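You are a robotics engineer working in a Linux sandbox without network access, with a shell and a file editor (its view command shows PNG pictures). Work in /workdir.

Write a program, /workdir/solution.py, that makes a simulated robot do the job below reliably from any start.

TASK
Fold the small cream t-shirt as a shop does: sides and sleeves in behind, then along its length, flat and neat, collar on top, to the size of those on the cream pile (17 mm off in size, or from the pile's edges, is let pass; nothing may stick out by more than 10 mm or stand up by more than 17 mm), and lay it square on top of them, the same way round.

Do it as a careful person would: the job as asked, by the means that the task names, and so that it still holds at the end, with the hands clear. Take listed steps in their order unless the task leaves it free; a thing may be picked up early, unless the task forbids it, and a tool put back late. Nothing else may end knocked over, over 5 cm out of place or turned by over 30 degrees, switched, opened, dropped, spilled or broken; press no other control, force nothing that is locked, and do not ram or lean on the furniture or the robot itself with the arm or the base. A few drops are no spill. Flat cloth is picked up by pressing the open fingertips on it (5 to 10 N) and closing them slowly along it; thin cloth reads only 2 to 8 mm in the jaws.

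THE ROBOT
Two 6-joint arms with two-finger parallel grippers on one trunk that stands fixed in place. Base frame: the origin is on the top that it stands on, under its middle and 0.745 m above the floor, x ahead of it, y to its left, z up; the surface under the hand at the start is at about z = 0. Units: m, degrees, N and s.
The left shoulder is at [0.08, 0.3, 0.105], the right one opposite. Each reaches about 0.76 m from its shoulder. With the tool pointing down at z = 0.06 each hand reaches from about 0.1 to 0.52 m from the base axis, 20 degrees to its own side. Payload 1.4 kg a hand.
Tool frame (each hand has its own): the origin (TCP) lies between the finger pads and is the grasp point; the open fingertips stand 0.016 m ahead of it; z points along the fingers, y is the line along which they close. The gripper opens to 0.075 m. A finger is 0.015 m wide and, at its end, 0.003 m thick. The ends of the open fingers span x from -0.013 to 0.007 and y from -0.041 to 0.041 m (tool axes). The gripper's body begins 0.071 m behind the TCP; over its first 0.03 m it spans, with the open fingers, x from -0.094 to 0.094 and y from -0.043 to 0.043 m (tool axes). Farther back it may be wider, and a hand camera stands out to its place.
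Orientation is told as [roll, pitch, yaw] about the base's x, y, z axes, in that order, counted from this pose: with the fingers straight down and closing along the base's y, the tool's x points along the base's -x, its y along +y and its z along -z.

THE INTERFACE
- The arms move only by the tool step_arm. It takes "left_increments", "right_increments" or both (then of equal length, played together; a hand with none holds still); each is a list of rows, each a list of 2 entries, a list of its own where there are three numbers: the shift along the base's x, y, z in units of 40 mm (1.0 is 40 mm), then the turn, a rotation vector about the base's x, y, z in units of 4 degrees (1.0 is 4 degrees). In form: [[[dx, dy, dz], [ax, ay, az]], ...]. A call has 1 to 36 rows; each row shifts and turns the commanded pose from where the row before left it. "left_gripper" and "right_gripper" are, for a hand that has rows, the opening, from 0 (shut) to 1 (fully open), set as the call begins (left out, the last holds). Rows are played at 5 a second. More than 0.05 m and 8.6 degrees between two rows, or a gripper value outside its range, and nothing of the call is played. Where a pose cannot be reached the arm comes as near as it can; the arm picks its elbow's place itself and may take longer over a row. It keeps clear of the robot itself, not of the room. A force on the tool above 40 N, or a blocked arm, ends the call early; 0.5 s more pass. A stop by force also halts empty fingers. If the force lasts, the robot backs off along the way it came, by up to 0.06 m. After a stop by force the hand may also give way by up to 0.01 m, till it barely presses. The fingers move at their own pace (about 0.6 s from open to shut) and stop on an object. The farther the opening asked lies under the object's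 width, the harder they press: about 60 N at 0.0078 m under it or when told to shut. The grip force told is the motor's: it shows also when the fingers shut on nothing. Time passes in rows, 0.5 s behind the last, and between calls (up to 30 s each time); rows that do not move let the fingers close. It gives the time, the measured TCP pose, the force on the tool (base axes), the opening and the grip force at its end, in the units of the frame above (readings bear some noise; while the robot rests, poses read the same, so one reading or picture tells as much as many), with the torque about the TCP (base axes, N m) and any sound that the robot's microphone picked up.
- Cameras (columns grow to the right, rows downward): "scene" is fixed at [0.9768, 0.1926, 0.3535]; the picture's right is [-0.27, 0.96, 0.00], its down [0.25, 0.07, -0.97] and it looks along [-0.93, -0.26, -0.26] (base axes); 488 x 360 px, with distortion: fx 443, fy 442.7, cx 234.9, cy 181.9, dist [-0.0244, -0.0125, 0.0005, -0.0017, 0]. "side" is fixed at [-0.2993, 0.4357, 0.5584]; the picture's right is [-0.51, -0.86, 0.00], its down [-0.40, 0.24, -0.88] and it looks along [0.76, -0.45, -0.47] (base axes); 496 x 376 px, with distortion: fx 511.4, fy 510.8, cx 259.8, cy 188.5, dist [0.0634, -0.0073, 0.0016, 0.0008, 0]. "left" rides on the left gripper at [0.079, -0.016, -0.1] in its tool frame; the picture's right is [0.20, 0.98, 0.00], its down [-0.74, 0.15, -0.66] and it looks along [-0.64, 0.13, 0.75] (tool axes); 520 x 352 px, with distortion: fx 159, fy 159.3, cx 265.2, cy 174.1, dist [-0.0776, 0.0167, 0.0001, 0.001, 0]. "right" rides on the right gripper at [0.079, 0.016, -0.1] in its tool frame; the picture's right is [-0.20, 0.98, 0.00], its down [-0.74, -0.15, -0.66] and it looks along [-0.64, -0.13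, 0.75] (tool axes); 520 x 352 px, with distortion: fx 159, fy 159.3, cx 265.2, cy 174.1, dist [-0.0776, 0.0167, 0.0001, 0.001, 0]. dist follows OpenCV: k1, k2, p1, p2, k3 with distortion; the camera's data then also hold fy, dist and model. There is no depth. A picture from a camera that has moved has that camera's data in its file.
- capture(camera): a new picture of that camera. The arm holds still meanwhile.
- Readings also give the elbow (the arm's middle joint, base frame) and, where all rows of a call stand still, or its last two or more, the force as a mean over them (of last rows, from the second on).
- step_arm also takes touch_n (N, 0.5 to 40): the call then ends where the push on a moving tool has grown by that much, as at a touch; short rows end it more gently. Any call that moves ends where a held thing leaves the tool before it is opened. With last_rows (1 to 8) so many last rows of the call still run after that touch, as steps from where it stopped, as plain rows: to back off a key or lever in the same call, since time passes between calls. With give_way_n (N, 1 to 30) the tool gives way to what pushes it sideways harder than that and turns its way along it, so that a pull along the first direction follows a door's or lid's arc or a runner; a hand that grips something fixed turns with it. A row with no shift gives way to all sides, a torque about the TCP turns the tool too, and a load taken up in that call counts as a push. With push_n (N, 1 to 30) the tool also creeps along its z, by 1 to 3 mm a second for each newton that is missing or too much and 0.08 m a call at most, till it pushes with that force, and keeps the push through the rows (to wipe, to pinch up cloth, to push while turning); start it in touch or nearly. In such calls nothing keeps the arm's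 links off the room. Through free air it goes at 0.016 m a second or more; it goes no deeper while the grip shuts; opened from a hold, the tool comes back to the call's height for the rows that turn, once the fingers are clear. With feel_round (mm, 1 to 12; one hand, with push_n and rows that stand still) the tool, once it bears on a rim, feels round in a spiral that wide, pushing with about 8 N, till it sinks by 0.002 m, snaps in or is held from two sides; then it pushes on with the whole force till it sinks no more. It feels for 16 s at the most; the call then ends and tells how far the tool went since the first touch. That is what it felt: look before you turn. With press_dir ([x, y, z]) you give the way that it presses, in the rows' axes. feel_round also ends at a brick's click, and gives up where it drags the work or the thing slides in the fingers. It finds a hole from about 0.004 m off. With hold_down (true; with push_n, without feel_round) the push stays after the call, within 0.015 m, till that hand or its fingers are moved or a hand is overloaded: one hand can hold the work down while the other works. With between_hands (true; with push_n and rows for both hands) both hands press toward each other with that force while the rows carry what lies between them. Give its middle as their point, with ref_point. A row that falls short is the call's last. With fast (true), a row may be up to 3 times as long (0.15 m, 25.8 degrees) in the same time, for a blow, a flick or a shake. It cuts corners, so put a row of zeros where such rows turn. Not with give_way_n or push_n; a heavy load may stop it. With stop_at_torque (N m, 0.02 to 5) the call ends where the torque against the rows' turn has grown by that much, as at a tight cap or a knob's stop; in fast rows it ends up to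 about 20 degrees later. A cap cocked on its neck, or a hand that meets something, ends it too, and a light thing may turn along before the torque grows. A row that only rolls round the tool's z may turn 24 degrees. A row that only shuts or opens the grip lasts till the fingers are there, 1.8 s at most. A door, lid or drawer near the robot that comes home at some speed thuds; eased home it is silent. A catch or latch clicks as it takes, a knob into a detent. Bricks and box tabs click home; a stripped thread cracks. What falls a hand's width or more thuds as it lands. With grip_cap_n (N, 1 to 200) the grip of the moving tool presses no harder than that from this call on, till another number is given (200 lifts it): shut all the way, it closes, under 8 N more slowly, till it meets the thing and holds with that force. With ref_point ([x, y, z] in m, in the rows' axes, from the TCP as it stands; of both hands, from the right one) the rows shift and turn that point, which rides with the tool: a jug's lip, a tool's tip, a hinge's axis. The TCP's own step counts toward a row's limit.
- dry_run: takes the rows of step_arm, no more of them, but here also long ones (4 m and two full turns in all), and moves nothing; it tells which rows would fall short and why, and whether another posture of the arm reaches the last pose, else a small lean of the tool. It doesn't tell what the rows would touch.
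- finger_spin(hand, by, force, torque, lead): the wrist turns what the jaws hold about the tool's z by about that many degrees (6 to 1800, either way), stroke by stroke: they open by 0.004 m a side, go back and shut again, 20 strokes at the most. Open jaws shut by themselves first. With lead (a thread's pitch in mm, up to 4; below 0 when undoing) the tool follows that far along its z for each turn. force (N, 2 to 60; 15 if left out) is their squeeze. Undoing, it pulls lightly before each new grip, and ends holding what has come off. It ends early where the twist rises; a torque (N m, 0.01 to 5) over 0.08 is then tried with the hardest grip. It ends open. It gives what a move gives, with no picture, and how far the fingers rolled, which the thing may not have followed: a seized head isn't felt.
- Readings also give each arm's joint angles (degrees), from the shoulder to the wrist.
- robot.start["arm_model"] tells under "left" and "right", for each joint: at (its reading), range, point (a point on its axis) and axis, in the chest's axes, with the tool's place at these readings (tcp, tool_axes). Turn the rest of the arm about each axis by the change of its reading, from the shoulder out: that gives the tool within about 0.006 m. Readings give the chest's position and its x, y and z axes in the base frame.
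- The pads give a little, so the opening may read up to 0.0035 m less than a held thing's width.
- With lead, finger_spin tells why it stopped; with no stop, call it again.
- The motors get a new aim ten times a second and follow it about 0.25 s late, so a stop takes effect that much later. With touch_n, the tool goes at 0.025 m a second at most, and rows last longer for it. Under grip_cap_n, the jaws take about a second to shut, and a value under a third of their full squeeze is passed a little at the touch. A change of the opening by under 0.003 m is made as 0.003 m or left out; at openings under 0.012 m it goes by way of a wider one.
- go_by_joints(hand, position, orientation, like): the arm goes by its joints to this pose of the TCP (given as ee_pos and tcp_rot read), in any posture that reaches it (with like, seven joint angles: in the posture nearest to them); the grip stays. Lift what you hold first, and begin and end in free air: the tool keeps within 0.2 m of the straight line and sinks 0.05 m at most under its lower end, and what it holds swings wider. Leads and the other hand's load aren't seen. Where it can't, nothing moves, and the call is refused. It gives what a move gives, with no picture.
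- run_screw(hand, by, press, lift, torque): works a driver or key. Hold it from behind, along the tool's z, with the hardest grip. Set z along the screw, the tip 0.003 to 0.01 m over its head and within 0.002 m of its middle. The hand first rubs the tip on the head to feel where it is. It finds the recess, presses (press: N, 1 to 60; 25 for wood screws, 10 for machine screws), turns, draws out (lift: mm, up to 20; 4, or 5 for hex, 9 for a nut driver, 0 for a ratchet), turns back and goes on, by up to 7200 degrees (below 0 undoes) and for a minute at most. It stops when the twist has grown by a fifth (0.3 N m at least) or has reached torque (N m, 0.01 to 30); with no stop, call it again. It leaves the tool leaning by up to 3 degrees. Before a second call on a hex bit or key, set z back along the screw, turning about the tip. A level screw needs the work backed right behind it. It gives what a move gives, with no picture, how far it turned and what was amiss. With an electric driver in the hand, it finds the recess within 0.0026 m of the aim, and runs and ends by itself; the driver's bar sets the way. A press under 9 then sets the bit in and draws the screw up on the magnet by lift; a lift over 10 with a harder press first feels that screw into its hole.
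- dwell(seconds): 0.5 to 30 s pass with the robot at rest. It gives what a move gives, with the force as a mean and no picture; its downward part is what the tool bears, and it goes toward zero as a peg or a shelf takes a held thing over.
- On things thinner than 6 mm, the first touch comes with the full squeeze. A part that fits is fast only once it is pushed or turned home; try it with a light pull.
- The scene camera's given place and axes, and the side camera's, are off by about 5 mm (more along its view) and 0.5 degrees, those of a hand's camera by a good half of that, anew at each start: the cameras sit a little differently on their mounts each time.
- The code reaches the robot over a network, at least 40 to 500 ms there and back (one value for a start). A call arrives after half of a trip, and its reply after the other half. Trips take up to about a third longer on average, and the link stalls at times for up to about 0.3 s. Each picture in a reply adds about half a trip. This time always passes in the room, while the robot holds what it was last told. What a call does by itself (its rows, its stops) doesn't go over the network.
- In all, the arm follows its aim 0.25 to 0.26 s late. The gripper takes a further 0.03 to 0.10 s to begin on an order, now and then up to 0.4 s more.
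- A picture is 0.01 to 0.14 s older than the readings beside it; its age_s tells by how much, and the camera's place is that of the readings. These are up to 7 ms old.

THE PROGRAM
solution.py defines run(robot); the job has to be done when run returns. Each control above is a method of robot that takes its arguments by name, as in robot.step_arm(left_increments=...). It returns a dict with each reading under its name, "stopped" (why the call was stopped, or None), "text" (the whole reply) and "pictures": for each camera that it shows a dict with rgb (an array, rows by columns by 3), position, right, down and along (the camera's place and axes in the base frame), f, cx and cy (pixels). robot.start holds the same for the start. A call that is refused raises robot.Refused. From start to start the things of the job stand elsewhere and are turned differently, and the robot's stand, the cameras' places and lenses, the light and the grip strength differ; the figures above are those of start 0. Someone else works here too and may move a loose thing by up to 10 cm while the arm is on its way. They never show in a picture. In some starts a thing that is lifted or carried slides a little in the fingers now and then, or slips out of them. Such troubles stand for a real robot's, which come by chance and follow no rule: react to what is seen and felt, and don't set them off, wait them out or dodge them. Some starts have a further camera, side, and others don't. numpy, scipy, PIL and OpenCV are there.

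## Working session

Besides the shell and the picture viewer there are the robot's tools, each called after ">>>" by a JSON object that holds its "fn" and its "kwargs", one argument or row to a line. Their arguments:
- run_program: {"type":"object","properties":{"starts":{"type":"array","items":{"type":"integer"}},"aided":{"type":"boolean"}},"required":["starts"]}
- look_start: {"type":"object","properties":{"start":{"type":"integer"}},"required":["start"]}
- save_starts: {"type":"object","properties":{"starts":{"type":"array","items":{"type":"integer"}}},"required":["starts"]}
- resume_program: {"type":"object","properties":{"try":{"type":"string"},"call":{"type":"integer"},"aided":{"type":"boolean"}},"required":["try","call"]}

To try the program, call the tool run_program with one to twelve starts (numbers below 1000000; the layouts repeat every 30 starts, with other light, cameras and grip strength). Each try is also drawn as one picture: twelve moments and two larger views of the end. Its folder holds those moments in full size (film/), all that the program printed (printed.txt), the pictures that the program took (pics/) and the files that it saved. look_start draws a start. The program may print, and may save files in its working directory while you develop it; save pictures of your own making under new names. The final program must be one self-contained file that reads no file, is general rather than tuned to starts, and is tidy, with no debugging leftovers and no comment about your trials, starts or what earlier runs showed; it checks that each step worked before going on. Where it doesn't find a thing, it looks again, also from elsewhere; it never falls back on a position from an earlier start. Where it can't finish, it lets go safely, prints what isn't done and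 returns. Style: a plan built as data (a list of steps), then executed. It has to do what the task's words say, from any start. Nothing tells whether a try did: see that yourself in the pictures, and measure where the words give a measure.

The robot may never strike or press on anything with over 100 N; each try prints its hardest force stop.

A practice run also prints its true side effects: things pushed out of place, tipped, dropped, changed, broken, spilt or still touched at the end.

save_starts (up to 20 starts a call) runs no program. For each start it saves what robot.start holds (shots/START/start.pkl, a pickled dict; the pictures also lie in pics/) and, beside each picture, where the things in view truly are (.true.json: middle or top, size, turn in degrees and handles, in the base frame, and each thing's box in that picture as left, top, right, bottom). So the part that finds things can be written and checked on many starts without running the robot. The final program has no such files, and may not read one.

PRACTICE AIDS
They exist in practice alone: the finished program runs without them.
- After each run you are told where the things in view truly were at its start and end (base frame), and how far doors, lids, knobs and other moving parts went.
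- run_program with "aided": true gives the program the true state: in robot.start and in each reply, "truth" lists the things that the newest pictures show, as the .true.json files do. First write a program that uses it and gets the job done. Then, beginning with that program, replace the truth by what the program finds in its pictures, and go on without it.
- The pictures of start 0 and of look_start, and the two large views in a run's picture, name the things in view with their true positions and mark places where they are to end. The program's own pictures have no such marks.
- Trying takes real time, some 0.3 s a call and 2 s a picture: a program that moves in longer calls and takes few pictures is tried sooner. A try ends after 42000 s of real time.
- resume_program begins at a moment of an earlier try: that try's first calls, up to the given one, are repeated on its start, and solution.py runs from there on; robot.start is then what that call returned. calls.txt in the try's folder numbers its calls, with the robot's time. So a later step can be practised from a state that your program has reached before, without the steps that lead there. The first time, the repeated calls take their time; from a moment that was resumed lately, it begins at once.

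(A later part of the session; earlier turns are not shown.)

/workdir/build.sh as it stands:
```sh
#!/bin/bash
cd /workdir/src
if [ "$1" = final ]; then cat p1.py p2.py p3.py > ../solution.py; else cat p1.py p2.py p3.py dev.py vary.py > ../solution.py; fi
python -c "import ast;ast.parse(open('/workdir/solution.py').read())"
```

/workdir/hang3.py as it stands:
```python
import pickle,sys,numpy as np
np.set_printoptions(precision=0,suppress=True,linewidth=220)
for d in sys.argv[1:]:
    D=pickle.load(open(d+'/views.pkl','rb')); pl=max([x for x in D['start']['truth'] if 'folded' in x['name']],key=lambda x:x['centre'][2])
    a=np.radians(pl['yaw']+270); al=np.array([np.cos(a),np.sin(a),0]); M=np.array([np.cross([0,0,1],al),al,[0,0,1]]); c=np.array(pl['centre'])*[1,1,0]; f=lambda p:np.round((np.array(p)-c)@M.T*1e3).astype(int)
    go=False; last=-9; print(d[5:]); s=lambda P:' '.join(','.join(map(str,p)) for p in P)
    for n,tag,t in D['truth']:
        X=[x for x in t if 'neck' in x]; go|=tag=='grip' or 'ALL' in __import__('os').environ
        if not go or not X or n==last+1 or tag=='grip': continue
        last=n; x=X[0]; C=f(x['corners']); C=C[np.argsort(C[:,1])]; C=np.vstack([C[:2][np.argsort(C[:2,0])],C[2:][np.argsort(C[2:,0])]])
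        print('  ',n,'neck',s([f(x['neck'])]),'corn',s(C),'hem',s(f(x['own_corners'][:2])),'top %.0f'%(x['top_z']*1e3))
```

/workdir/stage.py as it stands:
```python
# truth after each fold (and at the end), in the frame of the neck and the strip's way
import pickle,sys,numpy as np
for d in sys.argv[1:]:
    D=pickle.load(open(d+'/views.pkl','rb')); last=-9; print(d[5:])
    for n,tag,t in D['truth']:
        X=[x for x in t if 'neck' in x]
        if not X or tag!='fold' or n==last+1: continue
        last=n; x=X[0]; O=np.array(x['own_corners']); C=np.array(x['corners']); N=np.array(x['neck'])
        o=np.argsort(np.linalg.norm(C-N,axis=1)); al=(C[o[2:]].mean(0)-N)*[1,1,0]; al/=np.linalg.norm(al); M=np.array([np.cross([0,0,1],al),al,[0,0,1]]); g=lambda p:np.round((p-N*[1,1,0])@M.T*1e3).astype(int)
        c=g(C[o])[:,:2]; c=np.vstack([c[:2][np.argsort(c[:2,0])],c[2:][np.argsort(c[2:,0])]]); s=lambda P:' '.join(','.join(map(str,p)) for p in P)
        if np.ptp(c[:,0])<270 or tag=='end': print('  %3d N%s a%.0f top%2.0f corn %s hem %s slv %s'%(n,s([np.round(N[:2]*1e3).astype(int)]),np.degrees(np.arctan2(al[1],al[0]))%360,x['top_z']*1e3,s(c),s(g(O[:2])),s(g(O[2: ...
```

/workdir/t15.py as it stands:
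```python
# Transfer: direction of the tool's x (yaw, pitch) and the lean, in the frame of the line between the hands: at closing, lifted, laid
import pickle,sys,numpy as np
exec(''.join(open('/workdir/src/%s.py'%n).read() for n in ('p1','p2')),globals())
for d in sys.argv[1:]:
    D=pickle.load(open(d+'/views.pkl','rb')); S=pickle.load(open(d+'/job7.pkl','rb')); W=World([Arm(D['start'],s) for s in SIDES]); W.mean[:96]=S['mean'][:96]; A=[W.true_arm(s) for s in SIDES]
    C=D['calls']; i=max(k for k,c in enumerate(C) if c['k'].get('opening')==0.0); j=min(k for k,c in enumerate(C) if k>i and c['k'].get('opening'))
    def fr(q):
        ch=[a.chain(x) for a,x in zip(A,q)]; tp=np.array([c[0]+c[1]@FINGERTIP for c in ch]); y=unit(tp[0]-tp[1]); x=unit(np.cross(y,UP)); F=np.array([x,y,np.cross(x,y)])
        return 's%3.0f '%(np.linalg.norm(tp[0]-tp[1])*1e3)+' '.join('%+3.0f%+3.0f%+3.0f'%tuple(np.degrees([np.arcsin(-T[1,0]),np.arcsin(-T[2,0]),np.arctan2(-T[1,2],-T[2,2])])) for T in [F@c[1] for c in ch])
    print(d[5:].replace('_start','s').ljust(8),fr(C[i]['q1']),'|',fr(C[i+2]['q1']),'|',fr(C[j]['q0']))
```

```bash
            if heights[-1] < 0.01 and max(misses) < 0.002:
                break
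        return postures

    def pinch(self, fold, postures):
        """Pinch up the cloth. Returns the spots that were pressed, those now held, and the postures to go on."""
        postures, still = self.hover(fold, postures), dict.fromkeys(SIDES, 0.0)
        self.press(self.PRESSES[0], still, 8)
        if isinstance(fold, SideFold):
            self.touch(0.002)
        self.look(fold.shirt)
        pressed, before = fold.spots(), self.tips()
        for side, (tcp, tool) in zip(SIDES, self.poses()):
            corner = TIP_CORNERS[np.argmin(TIP_CORNERS @ tool[2])]
            place = np.r_[(tcp + tool @ corner)[:2], pressed[side].place[2]]
            pressed[side] = pressed[side]._replace(place=place, point=corner)
        if fold.slide:
            self.press(self.PRESSES[0], {side: -fold.slide * pressed[side].outward for side in SIDES}, 3)
        self.press(self.PRESSES[0], still, 6, opening=0.0)
        thin = {side: 0.0 for side, gap in zip(SIDES, self.rig.gaps) if gap < fold.THINNEST}
        if thin:
            self.press(self.PRESSES[0], thin, 5, opening=fold.OPENING)
            self.press(self.PRESSES[1], thin, 5)
            self.press(self.PRESSES[1], thin, 6, opening=0.0)
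            self.rig.rise(0.007, list(thin))
        self.rig.rise(0.022)
        held = {side: pressed[side]._replace(place=pressed[side].place + shift * [1, 1, 0])
                for side, shift in zip(SIDES, self.tips() - before)}
        self.way_back = []
        self.check_hold(fold, held, self.EMPTY)
        return pressed, held, postures[1:]

    def scoop(self, fold, postures):
        """Slide a finger under each edge and close. Returns the spots now held, and the postures to go on."""
        def beside(distance, height):
            return self.planner.solve([fold.beside(distance, height)], postures[:1])[0]

        self.travel(beside(0.03, 0.06)[0], opening=fold.OPENING)
        if not self.look(fold.packet):
            raise Setback("the folded shirt is not where it was")
        for height in (0.025, 0.006):
            self.rig.follow(beside(0.022, height), speed=0.06, settle=1)
        self.press(self.GLIDE, dict.fromkeys(SIDES, 0.0), 8)
        self.touch(0.0)
        edges, _, outward, lower = (np.array(field) for field in zip(*fold.spots().values()))
        aim = self.tips(lower)
        for _ in range(3):
            rest = fold.BITE + ((self.tips(lower) - edges) * outward).sum(1, keepdims=True)
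            if rest.max() < 0.004:
                break
            aim = aim - rest * outward
            self.press(self.GLIDE, dict(zip(SIDES, -rest * outward)), int(rest.max() / 0.006) + 1)
        # The lower fingers are to stay where they are as the grip closes and the arms' strain is let out.
        strain = ((self.tips(lower) - aim) * outward).sum(1, keepdims=True) * outward
        shifts = (self.tips(lower) - self.tips()) * [1, 1, 0.6] + 0.7 * strain
        self.rig.play({side: [[share * shift, np.zeros(3)] for share in (0.4, 0.35, 0.25, 0, 0)]
                       for side, shift in zip(SIDES, shifts)}, opening=0.0)
        held = {side: Spot(tip, tool[:, 0], out)
                for side, tip, (_, tool), out in zip(SIDES, self.tips(), self.poses(), outward)}
        self.rig.rise(0.02)
        self.way_back = []
        self.check_hold(fold, held, self.EMPTY)
        return held, postures[1:]

    def check_hold(self, fold, spots, thinnest):
        if self.rig.gaps.min() < thinnest or "left the tool" in self.rig.reply["text"]:
            self.put_back(fold, spots)
            raise Setback("the cloth did not stay in the fingers")

    def put_back(self, fold, spots):
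        """Take the cloth back the way that it came, and let it go."""
        if self.way_back:
            self.rig.follow(self.way_back[::-1], speed=0.1, settle=1)
        self.let_go(fold, spots)

    def carry(self, fold, spots, postures, legs):
        """Go these legs of what is left of the fold's way, the cloth taut between the hands.

        postures are a guess for each waypoint that is left. Returns those that are left afterwards.
        """
        waypoints = fold.waypoints(spots)
        for count, speed, tolerance in legs:
            for berth in self.BERTHS:
                self.planner.wariness = berth
                guess = np.concatenate([[self.rig.q], postures])
                way = self.planner.solve([{}] + waypoints[-len(postures):], guess, fixed=[0], twist=fold.TWIST)[0]
                self.planner.wariness = 0.0
                arrived = self.rig.follow(way[1:count + 1], speed=speed, settle=1)
                halfway = (way[:count] + way[1:count + 1]) / 2
                passed = count if arrived else np.abs(halfway - self.rig.q).sum((1, 2)).argmin()
                self.way_back += list(way[:passed])
                self.check_hold(fold, spots, self.EMPTY)
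                if arrived and self.rig.miss(way[count]) > tolerance:
                    self.rig.follow([way[count]], speed=speed, settle=1)
                postures, count = way[passed + 1:], count - passed
                if arrived:
                    break
            postures = postures[count:]
        return postures

    def let_go(self, fold, spots):
        """Open a little at these spots and draw the fingers off the cloth, outward and up."""
        self.rig.hold(3, list(spots), opening=fold.RELEASE)
        waypoints = [{} for _ in fold.RETREAT]
        for side, tip, (_, tool) in zip(SIDES, self.tips(), self.poses()):
            aims = [(TOOL_Z, axis, tool[:, 2] @ axis, 0.15) for axis in np.eye(3)] + [(TOOL_Y, tool[:, 0], 0.0, 0.1)]
            for waypoint, (back, out, rise) in zip(waypoints, fold.RETREAT):
                shift = rise * UP + out * spots[side].outward - back * tool[:, 2] if side in spots else 0.0
                waypoint[side] = Goal(FINGERTIP, tip + shift, 0.003, aims)
        self.rig.follow(self.planner.solve(waypoints, np.array([self.rig.q] * len(waypoints)))[0], speed=0.08)

    def give_up(self):
        """Set down whatever is held, open, and draw up clear."""
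        holding = self.rig.gaps < 0.015
        if holding.any():
            drop = max(self.tips()[holding, 2].min() - 0.02, 0.001)
            self.rig.play({side: [[-drop / 8 * UP, np.zeros(3)]] * 8 for side in SIDES}, touch_n=5.0)
        self.rig.hold(4, opening=0.04)
        self.rig.rise(np.clip(0.15 - self.tips()[:, 2].min(), 0.003, 0.13))


# ----------------------------------------------------------------------- job

class Job:
    """The steps of the job."""

    # Where the cameras look from at each try: ahead, height, and two pairs of places to the side.
    VANTAGES = ((0.34, 0.33, ((0.3, -0.08), (0.08, -0.3))),
                (0.42, 0.3, ((0.34, -0.02), (0.02, -0.34))),
                (0.27, 0.36, ((0.24, -0.14), (0.14, -0.24))))
    # The line to which the first fold is drawn, so that both hands reach the second.
    EDGE, SLOPE = 0.05, -0.15
    LET_PASS = 0.017

    def __init__(self, robot):
        self.hands = Hands(robot)
        self.world, self.planner = self.hands.world, self.hands.planner
        self.shirt, self.packet, self.pile = self.world.things
        self.work = self.shirt
        self.room = 0.0
        self.flaws = []

    def near_and_far(self):
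        """The hand on the pile's side, and the other."""
        return SIDES[::1 if self.pile.values[1] > 0 else -1]

    def keep_clear_of_pile(self):
        """The pile is an obstacle, and on its side the room goes on only as far as the table was seen to."""
        reach = max(self.room, Planner.ROOM, np.abs(self.pile.outline()[:, 1]).max() + 0.04)
        self.planner.pile = self.pile
        self.planner.bounds = [-Planner.ROOM, reach] if self.pile.values[1] > 0 else [-reach, Planner.ROOM]

    def expect(self, thing, values, spread):
        """Tell the estimate anew what the first of the thing's values should be."""
        self.world.forget(self.world.slots[thing][:len(values)], values, spread)

    def survey(self):
        hands, work, pile = self.hands, self.work, self.pile
        for ahead, height, pairs in self.VANTAGES:
            views = []
            for pair in pairs:
                views += hands.look_from({side: look_goal(np.array([ahead, y, 0.0]), height, TOOL_X)
                                          for side, y in zip(SIDES, pair)})
            self.expect(work, search(work, views), Shirt.SPREAD[:3])
            hands.fit(views, [work])
            self.expect(pile, search(pile, views, avoid=work.lay(work.PRINT, 0.0)), Pile.SPREAD[:3])
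            self.keep_clear_of_pile()
            near, far = self.near_and_far()
            views = dict(zip(SIDES, hands.look_from({near: look_goal(pile.lay([0, 0], 0.0), 0.27, pile.across),
                                                     far: look_goal(work.lay(work.PRINT, 0.0), 0.22, work.across)})))
            if hands.fit(views.values(), [work, pile]).all():
                if not work.found:
                    self.shirt.print_image = self.shirt.print_in(views[far])
                work.found = pile.found = True
                self.room = room_beyond(pile, views[near])
                self.keep_clear_of_pile()
                return
        raise Failed("the shirt or the pile was not found as it should lie")

    def look_over_work(self):
        """Look at the shirt from both sides, and see that it lies as it should. Returns the views."""
        work = self.work
        left = 0.1 * work.across * np.sign(work.across[1])
        views = self.hands.look_from({side: look_goal(work.middle, 0.29, work.along, sign * left)
                                      for side, sign in zip(SIDES, (1, -1))})
        if not self.hands.fit(views, [work])[0]:
            raise Setback("the shirt does not lie as it should")
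        return views

    def fold_side(self, next_to_pile):
        hands, shirt, toward = self.hands, self.shirt, np.sign(self.pile.values[1])
        side = int(np.sign(shirt.across[1]) * toward) if next_to_pile else -shirt.folded[0]
        edge = (toward * min(self.EDGE, np.abs(self.pile.outline()[:, 1]).min() - 0.07), toward * self.SLOPE)
        folds = [SideFold(shirt, side, order, edge if next_to_pile else None) for order in (SIDES, SIDES[::-1])]
        plans = [(*self.planner.best(fold.whole_way(), fold.TWIST), fold) for fold in folds]
        postures, _, fold = min(plans, key=lambda plan: plan[1])
        pressed, held, postures = hands.pinch(fold, postures)
        hands.carry(fold, held, postures, fold.LEGS)
        ends = fold.ends(held)
        hands.let_go(fold, ends)
        self.expect_side_fold(fold, pressed, ends)

    def expect_side_fold(self, fold, pressed, ends):
        """The edge should run through the places that were pressed, and these should lie where they were let go."""
        shirt = self.shirt
        flat = shirt.own(np.array([pressed[hand].place for hand in fold.hands]))
        places = [ends[hand].place + (fold.OPENING / 2 - 0.003) * ends[hand].outward for hand in fold.hands]
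        way, own_way = places[1] - places[0], flat[1] - flat[0]
        angle = np.arctan2(way[1], way[0]) - np.arctan2(own_way[0], own_way[1])
        origin = places[0] - shirt.lay(flat[0], 0.0, (0.0, 0.0, angle))
        shirt.folded.append(fold.side)
        values = np.r_[origin[:2], angle, 0, 0, 0, 0.003 * len(shirt.folded), shirt.values[7:]]
        line = np.polyfit(flat[:, 1], fold.side * flat[:, 0], 1)
        values[Shirt.EDGE[fold.side]] = *np.polyval(line, [0, Shirt.LENGTH]), 0.0
        self.expect(shirt, values, [0.015, 0.015, 0.04, 0.006, 0.015, 0.04, 0.003, *[0.008, 0.008, 0.005] * 2, 0.003])
        shirt.retrace()

    def fold_across(self, fold):
        """Make a fold across the strip. Returns how far it drew the collar along."""
        self.planner.apart = fold.APART
        _, held, postures = self.hands.pinch(fold, self.planner.best(fold.whole_way(), fold.TWIST)[0])
        self.hands.carry(fold, held, postures, fold.LEGS)
        self.hands.let_go(fold, held)
        return fold.shift(held)

    def tuck_hem(self):
        shirt = self.shirt
        shift = self.fold_across(HemTuck(shirt))
        self.expect(shirt, np.r_[shirt.values[:2] + shift[:2], shirt.values[2:]],
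                    [0.015, 0.015, 0.04, 0.005, 0.015, 0.02, 0.004, *[0.004, 0.004, 0.003] * 2, 0.004])
        shirt.extent = HemTuck.LINE - 0.03
        shirt.retrace()

    def check_hem(self):
        """Where the hem would lie if it had not gone under, the table's warmer colour must show."""
        shirt, views = self.shirt, self.look_over_work()
        patch = np.array(list(itertools.product(np.linspace(-0.04, 0.04, 5), np.linspace(-0.01, 0.01, 3))))
        steps = np.array([view.from_above(view.warmth, shirt.warp(patch + [0, Shirt.LENGTH - 0.04], 0.0))
                          - view.from_above(view.warmth, shirt.warp(patch + [0, shirt.extent - 0.04], 0.02))
                          for view in views])
        if (steps < 0.1).sum() > (steps > 0.1).sum():
            raise Setback("the hem did not go under", steps_back=1)

    def fold_in_half(self):
        shirt = self.shirt
        shift = self.fold_across(HalfFold(shirt))
        middle, way = shirt.midway(-Packet.PATTERN[0, 1]) + shift, shirt.midway(HalfFold.LINE) - shirt.midway(0.02)
        self.expect(self.packet, np.r_[middle[:2], np.arctan2(way[1], way[0]), np.zeros(8)], Packet.SPREAD)
        self.work = self.packet
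        self.work.found = True

    def check_size(self):
        self.look_over_work()
        size = np.ptp(self.packet.shape(), axis=0)
        if np.abs(size - [Pile.WIDTH, Pile.LENGTH]).max() > self.LET_PASS:
            self.flaws.append("the shirt came out %.0f by %.0f mm, not the size of the others" % tuple(1000 * size))

    def lay_on_pile(self):
        hands, pile, fold = self.hands, self.pile, Transfer(self.packet, self.pile)
        postures = self.planner.best(fold.whole_way(), fold.TWIST, spins=[0])[0]
        # A look from the very postures in which the shirt will be laid down shows where the hands truly are there.
        for posture in postures[-5:-3]:
            hands.travel(posture, opening=FULL_GAP)
            if not hands.look(pile):
                raise Setback("the pile is not where it was")
        held, postures = hands.scoop(fold, postures)
        postures = hands.carry(fold, held, postures, fold.LEGS_THERE)
        if not self.pile_in_place():
            hands.put_back(fold, held)
            raise Setback("the pile is not where it was")
        hands.carry(fold, held, postures, fold.LEGS_DOWN)
        near, far = self.near_and_far()
        beyond = pile.across * np.sign(pile.across[1] * pile.values[1])
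        for side, outward in ((far, -beyond), (near, beyond)):
            hands.let_go(fold, {side: held[side]._replace(outward=outward)})
        self.expect(self.packet, np.r_[pile.values[:3], pile.top, self.packet.values[4:]], Packet.SPREAD)

    def pile_in_place(self):
        """Look past the shirt that hangs between the hands. False if the pile's outline is plainly not there."""
        view = self.hands.rig.view(self.near_and_far()[0])
        middle = self.hands.tips().mean(0) - 0.03 * UP
        balls = [np.r_[middle + along * self.pile.along, 0.09] for along in (-0.05, 0.05)]
        view.obstacles = np.vstack([view.obstacles, balls])
        return not copy.deepcopy(self.world).agrees(view) < 0.3

    def check_place(self):
        self.look_over_work()
        edges = self.pile.own(self.packet.outline())
        off = np.abs(np.array([edges.max(0), -edges.min(0)]) - [Pile.WIDTH / 2, Pile.LENGTH / 2]).max()
        if off > self.LET_PASS:
            self.flaws.append("the shirt lies %.0f mm off the pile's edges" % (1000 * off))


Step = namedtuple("Step", "name action arguments", defaults=[{}])

PLAN = [
    Step("find the shirt and the pile", Job.survey),
    Step("fold the side next to the pile in behind", Job.fold_side, {"next_to_pile": True}),
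    Step("check the first side", Job.look_over_work),
    Step("fold the other side in behind", Job.fold_side, {"next_to_pile": False}),
    Step("check the second side", Job.look_over_work),
    Step("turn the hem in behind", Job.tuck_hem),
    Step("check the hem", Job.check_hem),
    Step("fold the shirt in half along its length", Job.fold_in_half),
    Step("check its size", Job.check_size),
    Step("lay it on the pile", Job.lay_on_pile),
    Step("check how it lies", Job.check_place),
]
MOST_SETBACKS = 4


def run(robot):
    job, index, setbacks, lost = Job(robot), 0, 0, False
    while index < len(PLAN):
        try:
            if lost:
                job.survey()
            PLAN[index].action(job, **PLAN[index].arguments)
            index, lost = index + 1, False
        except (Failed, robot.Refused) as trouble:
            if not isinstance(trouble, Setback) or setbacks == MOST_SETBACKS:
                job.hands.give_up()
                print("Stopped: %s. Not done: %s." % (trouble, "; ".join(step.name for step in PLAN[index:])))
                return
            index, setbacks, lost = index - trouble.steps_back, setbacks + 1, True
    print("Not done as asked: %s." % "; ".join(job.flaws) if job.flaws else "The shirt lies folded on the pile.")
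'''
s=s.replace("        return not copy.deepcopy(self.world).agrees(view) < 0.3","        return not self.world.observe(view, [self.pile], learn=False)[0] < 0.3")
s=s.replace("    def check_hold(self, fold, spots, thinnest):\n        if self.rig.gaps.min() < thinnest or","    def check_hold(self, fold, spots):\n        if self.rig.gaps.min() < self.EMPTY or").replace("held, self.EMPTY)","held)").replace("spots, self.EMPTY)","spots)")
s=s.replace("OPENING, THINNEST, RELEASE, TWIST = 0.06, 0.003, 0.024, 0.5","OPENING, RELEASE, TWIST = 0.06, 0.024, 0.5")
open(p,'w').write(s)
p='src/p2.py'; s=open(p).read()
s=s.replace("    def observe(self, view, things):","    def observe(self, view, things, learn=True):").replace("        if any(share < self.MATCH for share in shares):","        if not learn or any(share < self.MATCH for share in shares):")
open(p,'w').write(s)

p='src/dev.py'; s=open(p).read()
s=s.replace("rig = _J[0].rig","rig = _J[0].hands.rig").replace("j = _J[0];","j = _J[0].hands;").replace("_wrap(Job, 'let_go'","_wrap(Hands, 'let_go'").replace("_wrap(Job, 'look_from'","_wrap(Hands, 'look_from'")
s=s.replace("_step_now[0] > 2: _snap('held')","_step_now[0] in SNAP_STEPS and len(path) + _step_now[0] > 8: _snap('held')").replace("def log(*a)","SNAP_STEPS = (9,)\ndef log(*a)")
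s=s.replace("for p, s in zip(v.project(t.outline()), seen)","for p, s in zip(v.project(t.outline(None, v.place)), seen)")
s=s.replace("""'tip own', W.shirt.own(tip) * 1e3, 'z%.1f' % (tip[2] * 1e3), 'marks', len(W.shirt.marks(v)[0]), 'shirt', s[:3] * [1e3, 1e3, 57.3], s[3:] * 1e3 if W.shirt.folded else ''""","""'tip own', _J[0].work.own(tip) * 1e3, 'z%.1f' % (tip[2] * 1e3), 'marks', len(_J[0].work.marks(v)[0]), 'shirt', _J[0].work.values[:3] * [1e3, 1e3, 57.3], _J[0].work.values[3:] * 1e3 if W.shirt.folded else ''""")
s=s.replace("folded=list(W.shirt.folded), pile=W.pile.values.copy()))","folded=list(W.shirt.folded), pile=W.pile.values.copy(), packet=W.packet.values.copy(), at=_step_now[0], shares=shares))")
s=s.replace("shirt=j.shirt.values.copy(), folded=list(j.shirt.folded), pile=j.pile.values.copy()","shirt=j.world.shirt.values.copy(), folded=list(j.world.shirt.folded), pile=j.world.pile.values.copy()")
s=s[:s.index('def _plain')]+s[s.index('def _save'):]
s=s.replace("W, g = j.world, j.rig","W, g = j.world, j.hands.rig").replace(", held=_plain(getattr(j, 'held', None))",", packed=j.work is j.packet").replace("j.held = _unplain(S['held']);","j.work = j.packet if S['packed'] else j.shirt; j.work.found = j.pile.found = True;")
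old=s[s.index('def _step('):s.index('_run = run')]
s=s.replace(old,'''def _step(i, name, fn):
    def f(job, **k):
        if i < _first[0]: return
        if i > 1 and i % 2 and not os.path.exists('job%d.pkl' % i): _save(job, i)
        _step_now[0] = i; log('==', i, name, 'call', _count[0])
        try: return fn(job, **k)
        except Failed as e: log('TROUBLE', repr(e)); print('trouble', i, e); raise
        finally:
            if i == len(PLAN) - 1: _snap('end')
            elif i and i % 2 == 0: _snap('fold')
    return f
PLAN[:] = [Step(n, _step(i, n, f), a) for i, (n, f, a) in enumerate(PLAN)]
_wrap(Hands, 'scoop', after=lambda h, r, *a: _snap('grip', ('left', 'right')))
''')
open(p,'w').write(s)

s=open('sim.py').read()
old=s[s.index('def make(n)'):s.index("if __name__")]
s=s.replace(old,'''def make(n):
    Rig.TRAIL=np.zeros(6); R=Fake(n); j=Job(R); sh,pl=truth(n); H=j.hands
    j.expect(j.shirt,sh,Shirt.SPREAD[:3]); j.expect(j.pile,pl,Pile.SPREAD[:3]); j.room=.475; j.keep_clear_of_pile()
    H.touch=lambda h:None; H.rig.view=lambda side:None; H.fit=lambda views,things:np.ones(len(things),bool); j.pile_in_place=lambda:True
    R.notes=[]; carry=H.carry; over=j.look_over_work
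    def o():
        over()
        if j.work is j.packet:
            t=''
            for k,h in enumerate(SIDES):
                tcp,tool=H.poses()[k]; off,ax=H.rig.mounts[h]; p=dict(R.start['pictures'][h]); p['position']=tcp+tool@off; p['right'],p['down'],p['along']=(tool@ax).T
                v=View(p,h,R.q[k],tcp,tool,.075); a=R.A[1-k]; v.obstacles=np.c_[a.balls(a.chain(R.q[1-k])),Arm.RADII]; t+='/%.0f'%(100*np.isfinite(v.from_above(v.light,j.work.outline())).mean())
            R.notes.append('see'+t)
    j.look_over_work=o
    def c(fold,spots,postures,legs):
        r=carry(fold,spots,postures,legs); w=fold.waypoints(spots); goal=w[len(w)-len(r)-1]; tp=H.tips()
        T=[a.chain(q)[1] for a,q in zip(R.A,R.q)]
        e=[np.linalg.norm(t-goal[h].place)*1e3 for t,h in zip(tp,SIDES)]
        def ang(t,g): return '%.0f%+.0f%+.0f'%tuple(np.degrees([np.arcsin(abs(t[:,2]@unit(tp[0]-tp[1]))),np.arcsin(t[:,1]@g.aims[0][1]),np.arcsin(t[:,2]@g.aims[0][1])]))
        if isinstance(fold,Transfer):
            if not len(r): R.notes.append('|e%.0f '%max(e)+' '.join(ang(a.chain(q)[1],w[-2][h]) for a,q,h in zip(R.A,H.way_back[-1],SIDES))+' > '+' '.join(ang(t,goal[h]) for t,h in zip(T,SIDES)))
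        elif isinstance(fold,CrossFold): R.notes.append('x%.0f e%.0f'%(tp[:,0].mean()*1e3,max(e)))
        elif max(e)>12: R.notes.append('e%.0f'%max(e))
        return r
    H.carry=c
    return R,j
''')
s=s.replace("for name,step,a in PLAN[1:]: R.tag=name; step(j,**a)","for name,step,a in PLAN[1:]: R.tag=name; j.look_over_work() if 'check' in name else step(j,**a)")
open('sim.py','w').write(s)
E
export OMP_NUM_THREADS=1 OPENBLAS_NUM_THREADS=1; awk 'length>120{print FILENAME":"FNR": "length}' src/p?.py; timeout 550 python sim.py v/s.pkl 20 12 6 18 7 0 2>&1 | tail -20
```

```text
src/p2.py:143: 122
20 aa15@3 self72@1 lim4@9 x497 e10 x619 e10 see/94/76 |e0 78-1-3 46+1-1 > 76+2-1 48-1+3 see/100/88
12 aa15@3 self56@1 lim3@9 x496 e10 x618 e10 see/94/78 |e0 54-1-1 3+0-5 > 52+1+1 6+0+2 see/20/93
6 aa13@3 self7@9 lim4@9 x263 e10 x140 e10 see/95/97 |e0 39-0+4 45-1+1 > 38-2-0 47+1-1 see/92/88
18 aa15@3 self15@7 lim3@9 x255 e10 x131 e10 see/97/94 |e0 1-1+2 47-1+1 > 2-1-2 49+1-1 see/95/48
7 aa14@1 self10@7 lim4@9 x255 e10 x131 e10 see/93/97 |e0 18-0+2 47-1+1 > 19-1-2 48+1-1 see/72/60
0 aa10@3 self78@9 lim3@9 x519 e10 x641 e10 see/93/76 |e0 78-1-2 22+0-12 > 76+2-1 23-1+1 see/45/93
```

```bash
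cd /workdir && ./build.sh
```

```text
(no output)
```

>>> {"fn": "run_program", "kwargs": {
  "starts": [37,50],
  "aided": true
}}

```text
start 37: the program ran to its end; ended at 213 s after 159 calls; force stops 0; side effects: none; picture: runs/033_start37/film.png
truly, at the start (base frame, m): small cream t-shirt middle [0.381, -0.123, 0.002], its own corners (two of the hem, then the upper outer ends) [[0.127, 0.006, 0.002], [0.177, -0.323, 0.002], [0.532, -0.355, 0.003], [0.456, 0.144, 0.003]], the middle of its top edge [0.582, -0.092, 0.002], 100% lying open; folded cream t-shirt middle [0.358, 0.298, 0.031], turned -99.0 degrees; folded cream t-shirt middle [0.355, 0.284, 0.01], turned -101.0 degrees; desk fan middle [0.602, -0.595, 0.215], turned -20.0 degrees; desk fan speed dial middle [0.578, -0.661, 0.062], turned to 0.0 degrees (shut 0.0, open 120.0); desk fan vanes middle [0.587, -0.635, 0.28], turned to 0.0 degrees (shut 0.0, open 180.0)
truly, at the end (base frame, m): small cream t-shirt middle [0.346, 0.311, 0.057], its own corners (two of the hem, then the upper outer ends) [[0.415, 0.323, 0.048], [0.397, 0.272, 0.048], [0.409, 0.346, 0.057], [0.408, 0.265, 0.055]], the middle of its top edge [0.46, 0.303, 0.043], 27% lying open; folded cream t-shirt middle [0.358, 0.298, 0.031], turned -99.0 degrees; folded cream t-shirt middle [0.355, 0.284, 0.01], turned -101.0 degrees
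truly, parts that move: desk fan speed dial turns from 0 (shut) to 120 (open) degrees: 0 at the start, 0 to 0 on the way, 0 at the end; desk fan vanes turns from 0 (shut) to 180 (open) degrees: 0 at the start, 0 to 0 on the way, 0 at the end
Not done as asked: the shirt lies 19 mm off the pile's edges.

start 50: the program ran to its end; ended at 244 s after 166 calls; force stops 0; side effects: none; picture: runs/033_start50/film.png
truly, at the start (base frame, m): small cream t-shirt middle [0.318, 0.12, 0.002], its own corners (two of the hem, then the upper outer ends) [[0.559, -0.033, 0.002], [0.539, 0.299, 0.002], [0.189, 0.365, 0.003], [0.218, -0.139, 0.003]], the middle of its top edge [0.115, 0.108, 0.002], 100% lying open; folded cream t-shirt middle [0.466, -0.206, 0.031], turned 74.0 degrees; folded cream t-shirt middle [0.471, -0.198, 0.01], turned 71.0 degrees; paper offcut middle [0.42, 0.58, 0.015], its own corners [[0.477, 0.545, 0.015], [0.482, 0.605, 0.015], [0.363, 0.615, 0.015], [0.358, 0.555, 0.015]], 100% lying open; blank watercolour sheet middle [0.405, 0.73, 0.015], its own corners [[0.495, 0.675, 0.015], [0.489, 0.794, 0.015], [0.315, 0.785, 0.015], [0.321, 0.666, 0.015]], 100% lying open
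truly, at the end (base frame, m): small cream t-shirt middle [0.47, -0.23, 0.058], its own corners (two of the hem, then the upper outer ends) [[0.418, -0.244, 0.057], [0.41, -0.184, 0.056], [0.403, -0.29, 0.069], [0.42, -0.162, 0.063]], the middle of its top edge [0.359, -0.216, 0.043], 25% lying open; folded cream t-shirt middle [0.466, -0.207, 0.031], turned 74.0 degrees; folded cream t-shirt middle [0.471, -0.199, 0.01], turned 71.0 degrees
Not done as asked: the shirt lies 20 mm off the pile's edges.
```

```bash
cd /workdir && export OMP_NUM_THREADS=1 OPENBLAS_NUM_THREADS=1; python stage.py runs/033_* | cut -c1-90; python hang3.py runs/033_*; python t15.py runs/033_*; for r in runs/033_*; do sed -n '/^== 8/,$p' $r/log.txt | grep fit | sed -E 's/ +/ /g; s/tip own.*shirt//; s/([0-9][0-9])\.[0-9]?/\1/g' | sed -n '2p;7,11p'; done; python - <<'E'
import cv2,glob,numpy as np
rows=[]
for d in ('033_start37','033_start50'):
    f=sorted(glob.glob('runs/%s/s*fit*'%d)); a=[cv2.resize(cv2.imread(f[i]),(520,352)) for i in (-11,-10,-5,-3,-2,-1)]; rows+=[np.hstack(a[:3]),np.hstack(a[3:])]
cv2.imwrite('v/a.png',np.vstack(rows))
E
```

```text
033_start37
   29 N643,-19 a178 top32 corn -86,10 80,4 -75,425 75,420 hem 3,421,2 26,412,1 slv -28,70,
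   41 N582,-32 a177 top39 corn -88,6 80,7 -71,332 71,330 hem -10,256,11 13,265,4 slv -33,6
   53 N332,-17 a175 top40 corn -99,5 81,4 -82,210 82,212 hem -10,54,7 23,65,4 slv -40,59,1
033_start50
   29 N129,1 a7 top28 corn -87,7 88,8 -76,420 76,426 hem -3,417,2 -1,420,6 slv -64,63,15 6
   41 N196,37 a1 top41 corn -87,8 88,8 -72,338 72,321 hem -6,289,3 18,257,2 slv -63,64,15 
   53 N462,46 a0 top41 corn -86,3 88,2 -79,208 79,208 hem -12,70,21 27,65,18 slv -66,59,25
033_start37
   63 neck 312,-18,102 corn 218,-2,131 392,-24,137 242,161,80 412,169,86 hem 302,31,98 343,42,97 top 154
   65 neck 108,-67,153 corn 18,-44,186 189,-70,186 41,115,112 213,115,124 hem 97,-16,141 141,-5,141 top 203
   68 neck 2,-45,166 corn -81,-21,209 82,-39,200 -74,130,107 96,134,105 hem -16,3,147 30,17,144 top 212
   70 neck -2,-58,105 corn -85,-34,145 70,-55,153 -73,129,45 99,122,62 hem -22,-11,83 30,1,88 top 161
   72 neck -5,-100,75 corn -88,-78,117 71,-97,120 -77,111,58 93,100,66 hem -23,-53,55 28,-40,56 top 128
   74 neck -6,-99,45 corn -91,-85,86 72,-102,85 -79,110,56 91,101,64 hem -25,-54,47 27,-41,48 top 102
   76 neck -20,-98,43 corn -101,-83,86 55,-104,73 -82,114,54 86,94,62 hem -34,-51,48 20,-43,49 top 100
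   78 neck -21,-100,43 corn -119,-81,40 58,-106,67 -82,115,52 87,96,57 hem -34,-52,48 20,-43,48 top 84
   82 neck -21,-100,43 corn -119,-81,41 58,-106,67 -82,115,52 87,96,57 hem -34,-52,48 20,-43,48 top 84
033_start50
   63 neck 242,-56,57 corn 161,-48,86 323,-90,75 207,109,64 363,73,83 hem 239,-15,102 277,-32,101 top 133
   65 neck 67,-128,136 corn -8,-129,179 153,-152,136 11,29,137 171,15,134 hem 66,-86,178 109,-100,165 top 216
   68 neck -10,-37,127 corn -83,-39,172 73,-64,137 -70,114,120 91,100,119 hem -11,7,167 26,-10,161 top 209
   70 neck -11,-31,115 corn -85,-35,160 72,-58,127 -72,115,105 89,103,106 hem -13,11,155 25,-4,151 top 197
   72 neck -14,-42,77 corn -92,-43,121 71,-63,87 -79,106,59 83,102,62 hem -20,0,115 23,-12,110 top 155
   74 neck -10,-85,48 corn -94,-83,83 75,-104,61 -78,96,59 83,81,64 hem -21,-44,83 28,-58,79 top 118
   76 neck -17,-87,43 corn -97,-84,82 71,-109,51 -78,97,54 81,81,45 hem -23,-43,79 27,-62,64 top 116
   78 neck -14,-92,43 corn -84,-99,72 74,-111,45 -78,96,55 82,83,64 hem -22,-46,65 32,-64,59 top 99
   80 neck -34,-97,45 corn -108,-83,59 55,-107,52 -85,110,48 72,88,47 hem -43,-35,56 7,-59,56 top 95
   82 neck -39,-100,43 corn -121,-83,34 49,-109,50 -85,111,45 72,88,47 hem -50,-36,57 6,-60,56 top 83
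   86 neck -39,-100,43 corn -121,-83,34 49,-109,50 -85,111,45 72,88,47 hem -50,-36,57 6,-60,56 top 83
033s37   s117  +0 +1+65 +12 -4-67 | s118  +0 +1+45 +11 -4-53 | s114  +2 +5+19 +13 +0-50
033s50   s 88  +4 +2+64  +5 +6-65 | s 85  +8 +2+66  +1 +7-57 | s 87  +4 -2+73  +5 +2-50
 fit52 r [97]  [226 -5.9 175] [-0. 21 5.5 -1.1 1.4 -0.2 -0.5 1. ] pile [349 295 173 -2.3]
 fit59 l [77]  [226 -6.7 175 ] [-0. 0. 5.9 -1. 0.9 -0.6 -0.8 -0.2] pile [348 296 172 -1.1]
 fit60 r [90]  [226 -6.3 174] [-0. 62 5.1 -1.5 -0.9 -0.6 -0.5 0. ] pile [348 296 172 -1.1]
 fit67 l [94]  [227 -6.4 174] [-0. 90 5.1 -1.7 -0.8 -0.6 -0.5 -0. ] pile [348 296 172 -0.8]
 fit80 l [100]  [356 304 177] [41 73 6.8 -1.7 -4.7 0.5 -0.2 -0.1] pile [348 295 172 -0.8]
 fit81 r [86]  [355 303 177] [41 91 6.4 0.8 -6.1 0.8 0.1 2.5] pile [348 295 172 -0.6]
 fit52 r [100]  [557 44 0.1] [ -0. -91 1.7 -4.1 4.5 -1. -1. -0.9] pile [ 463 -208 344 -0.9]
 fit59 l [94]  [558 44 0.1] [ 0. 4.6 1.1 -4.2 4.7 -0.6 -1.1 0.7] pile [ 463 -208 344 0. ]
 fit60 r [96]  [558 46 -0. ] [ 0. -6.8 0.4 -4.4 4. -0.6 -0.8 -0.9] pile [ 463 -208 344 -0.1]
 fit67 r [nan]  [558 45 -0. ] [ 0. 18 0.3 -4.5 3.9 -0.6 -0.8 -0.9] pile [ 463 -208 344 -0.1]
 fit84 l [65]  [ 457 -203 348] [ 41 -19 1.3 -2.4 -3.2 -0.5 -4.3 -5.9] pile [ 463 -210 344 -0. ]
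 fit85 r [91]  [ 454 -214 348] [ 41 -188 9.5 -0.8 1.2 0.1 -3.5 -3.3] pile [ 463 -208 344 0.4]
```

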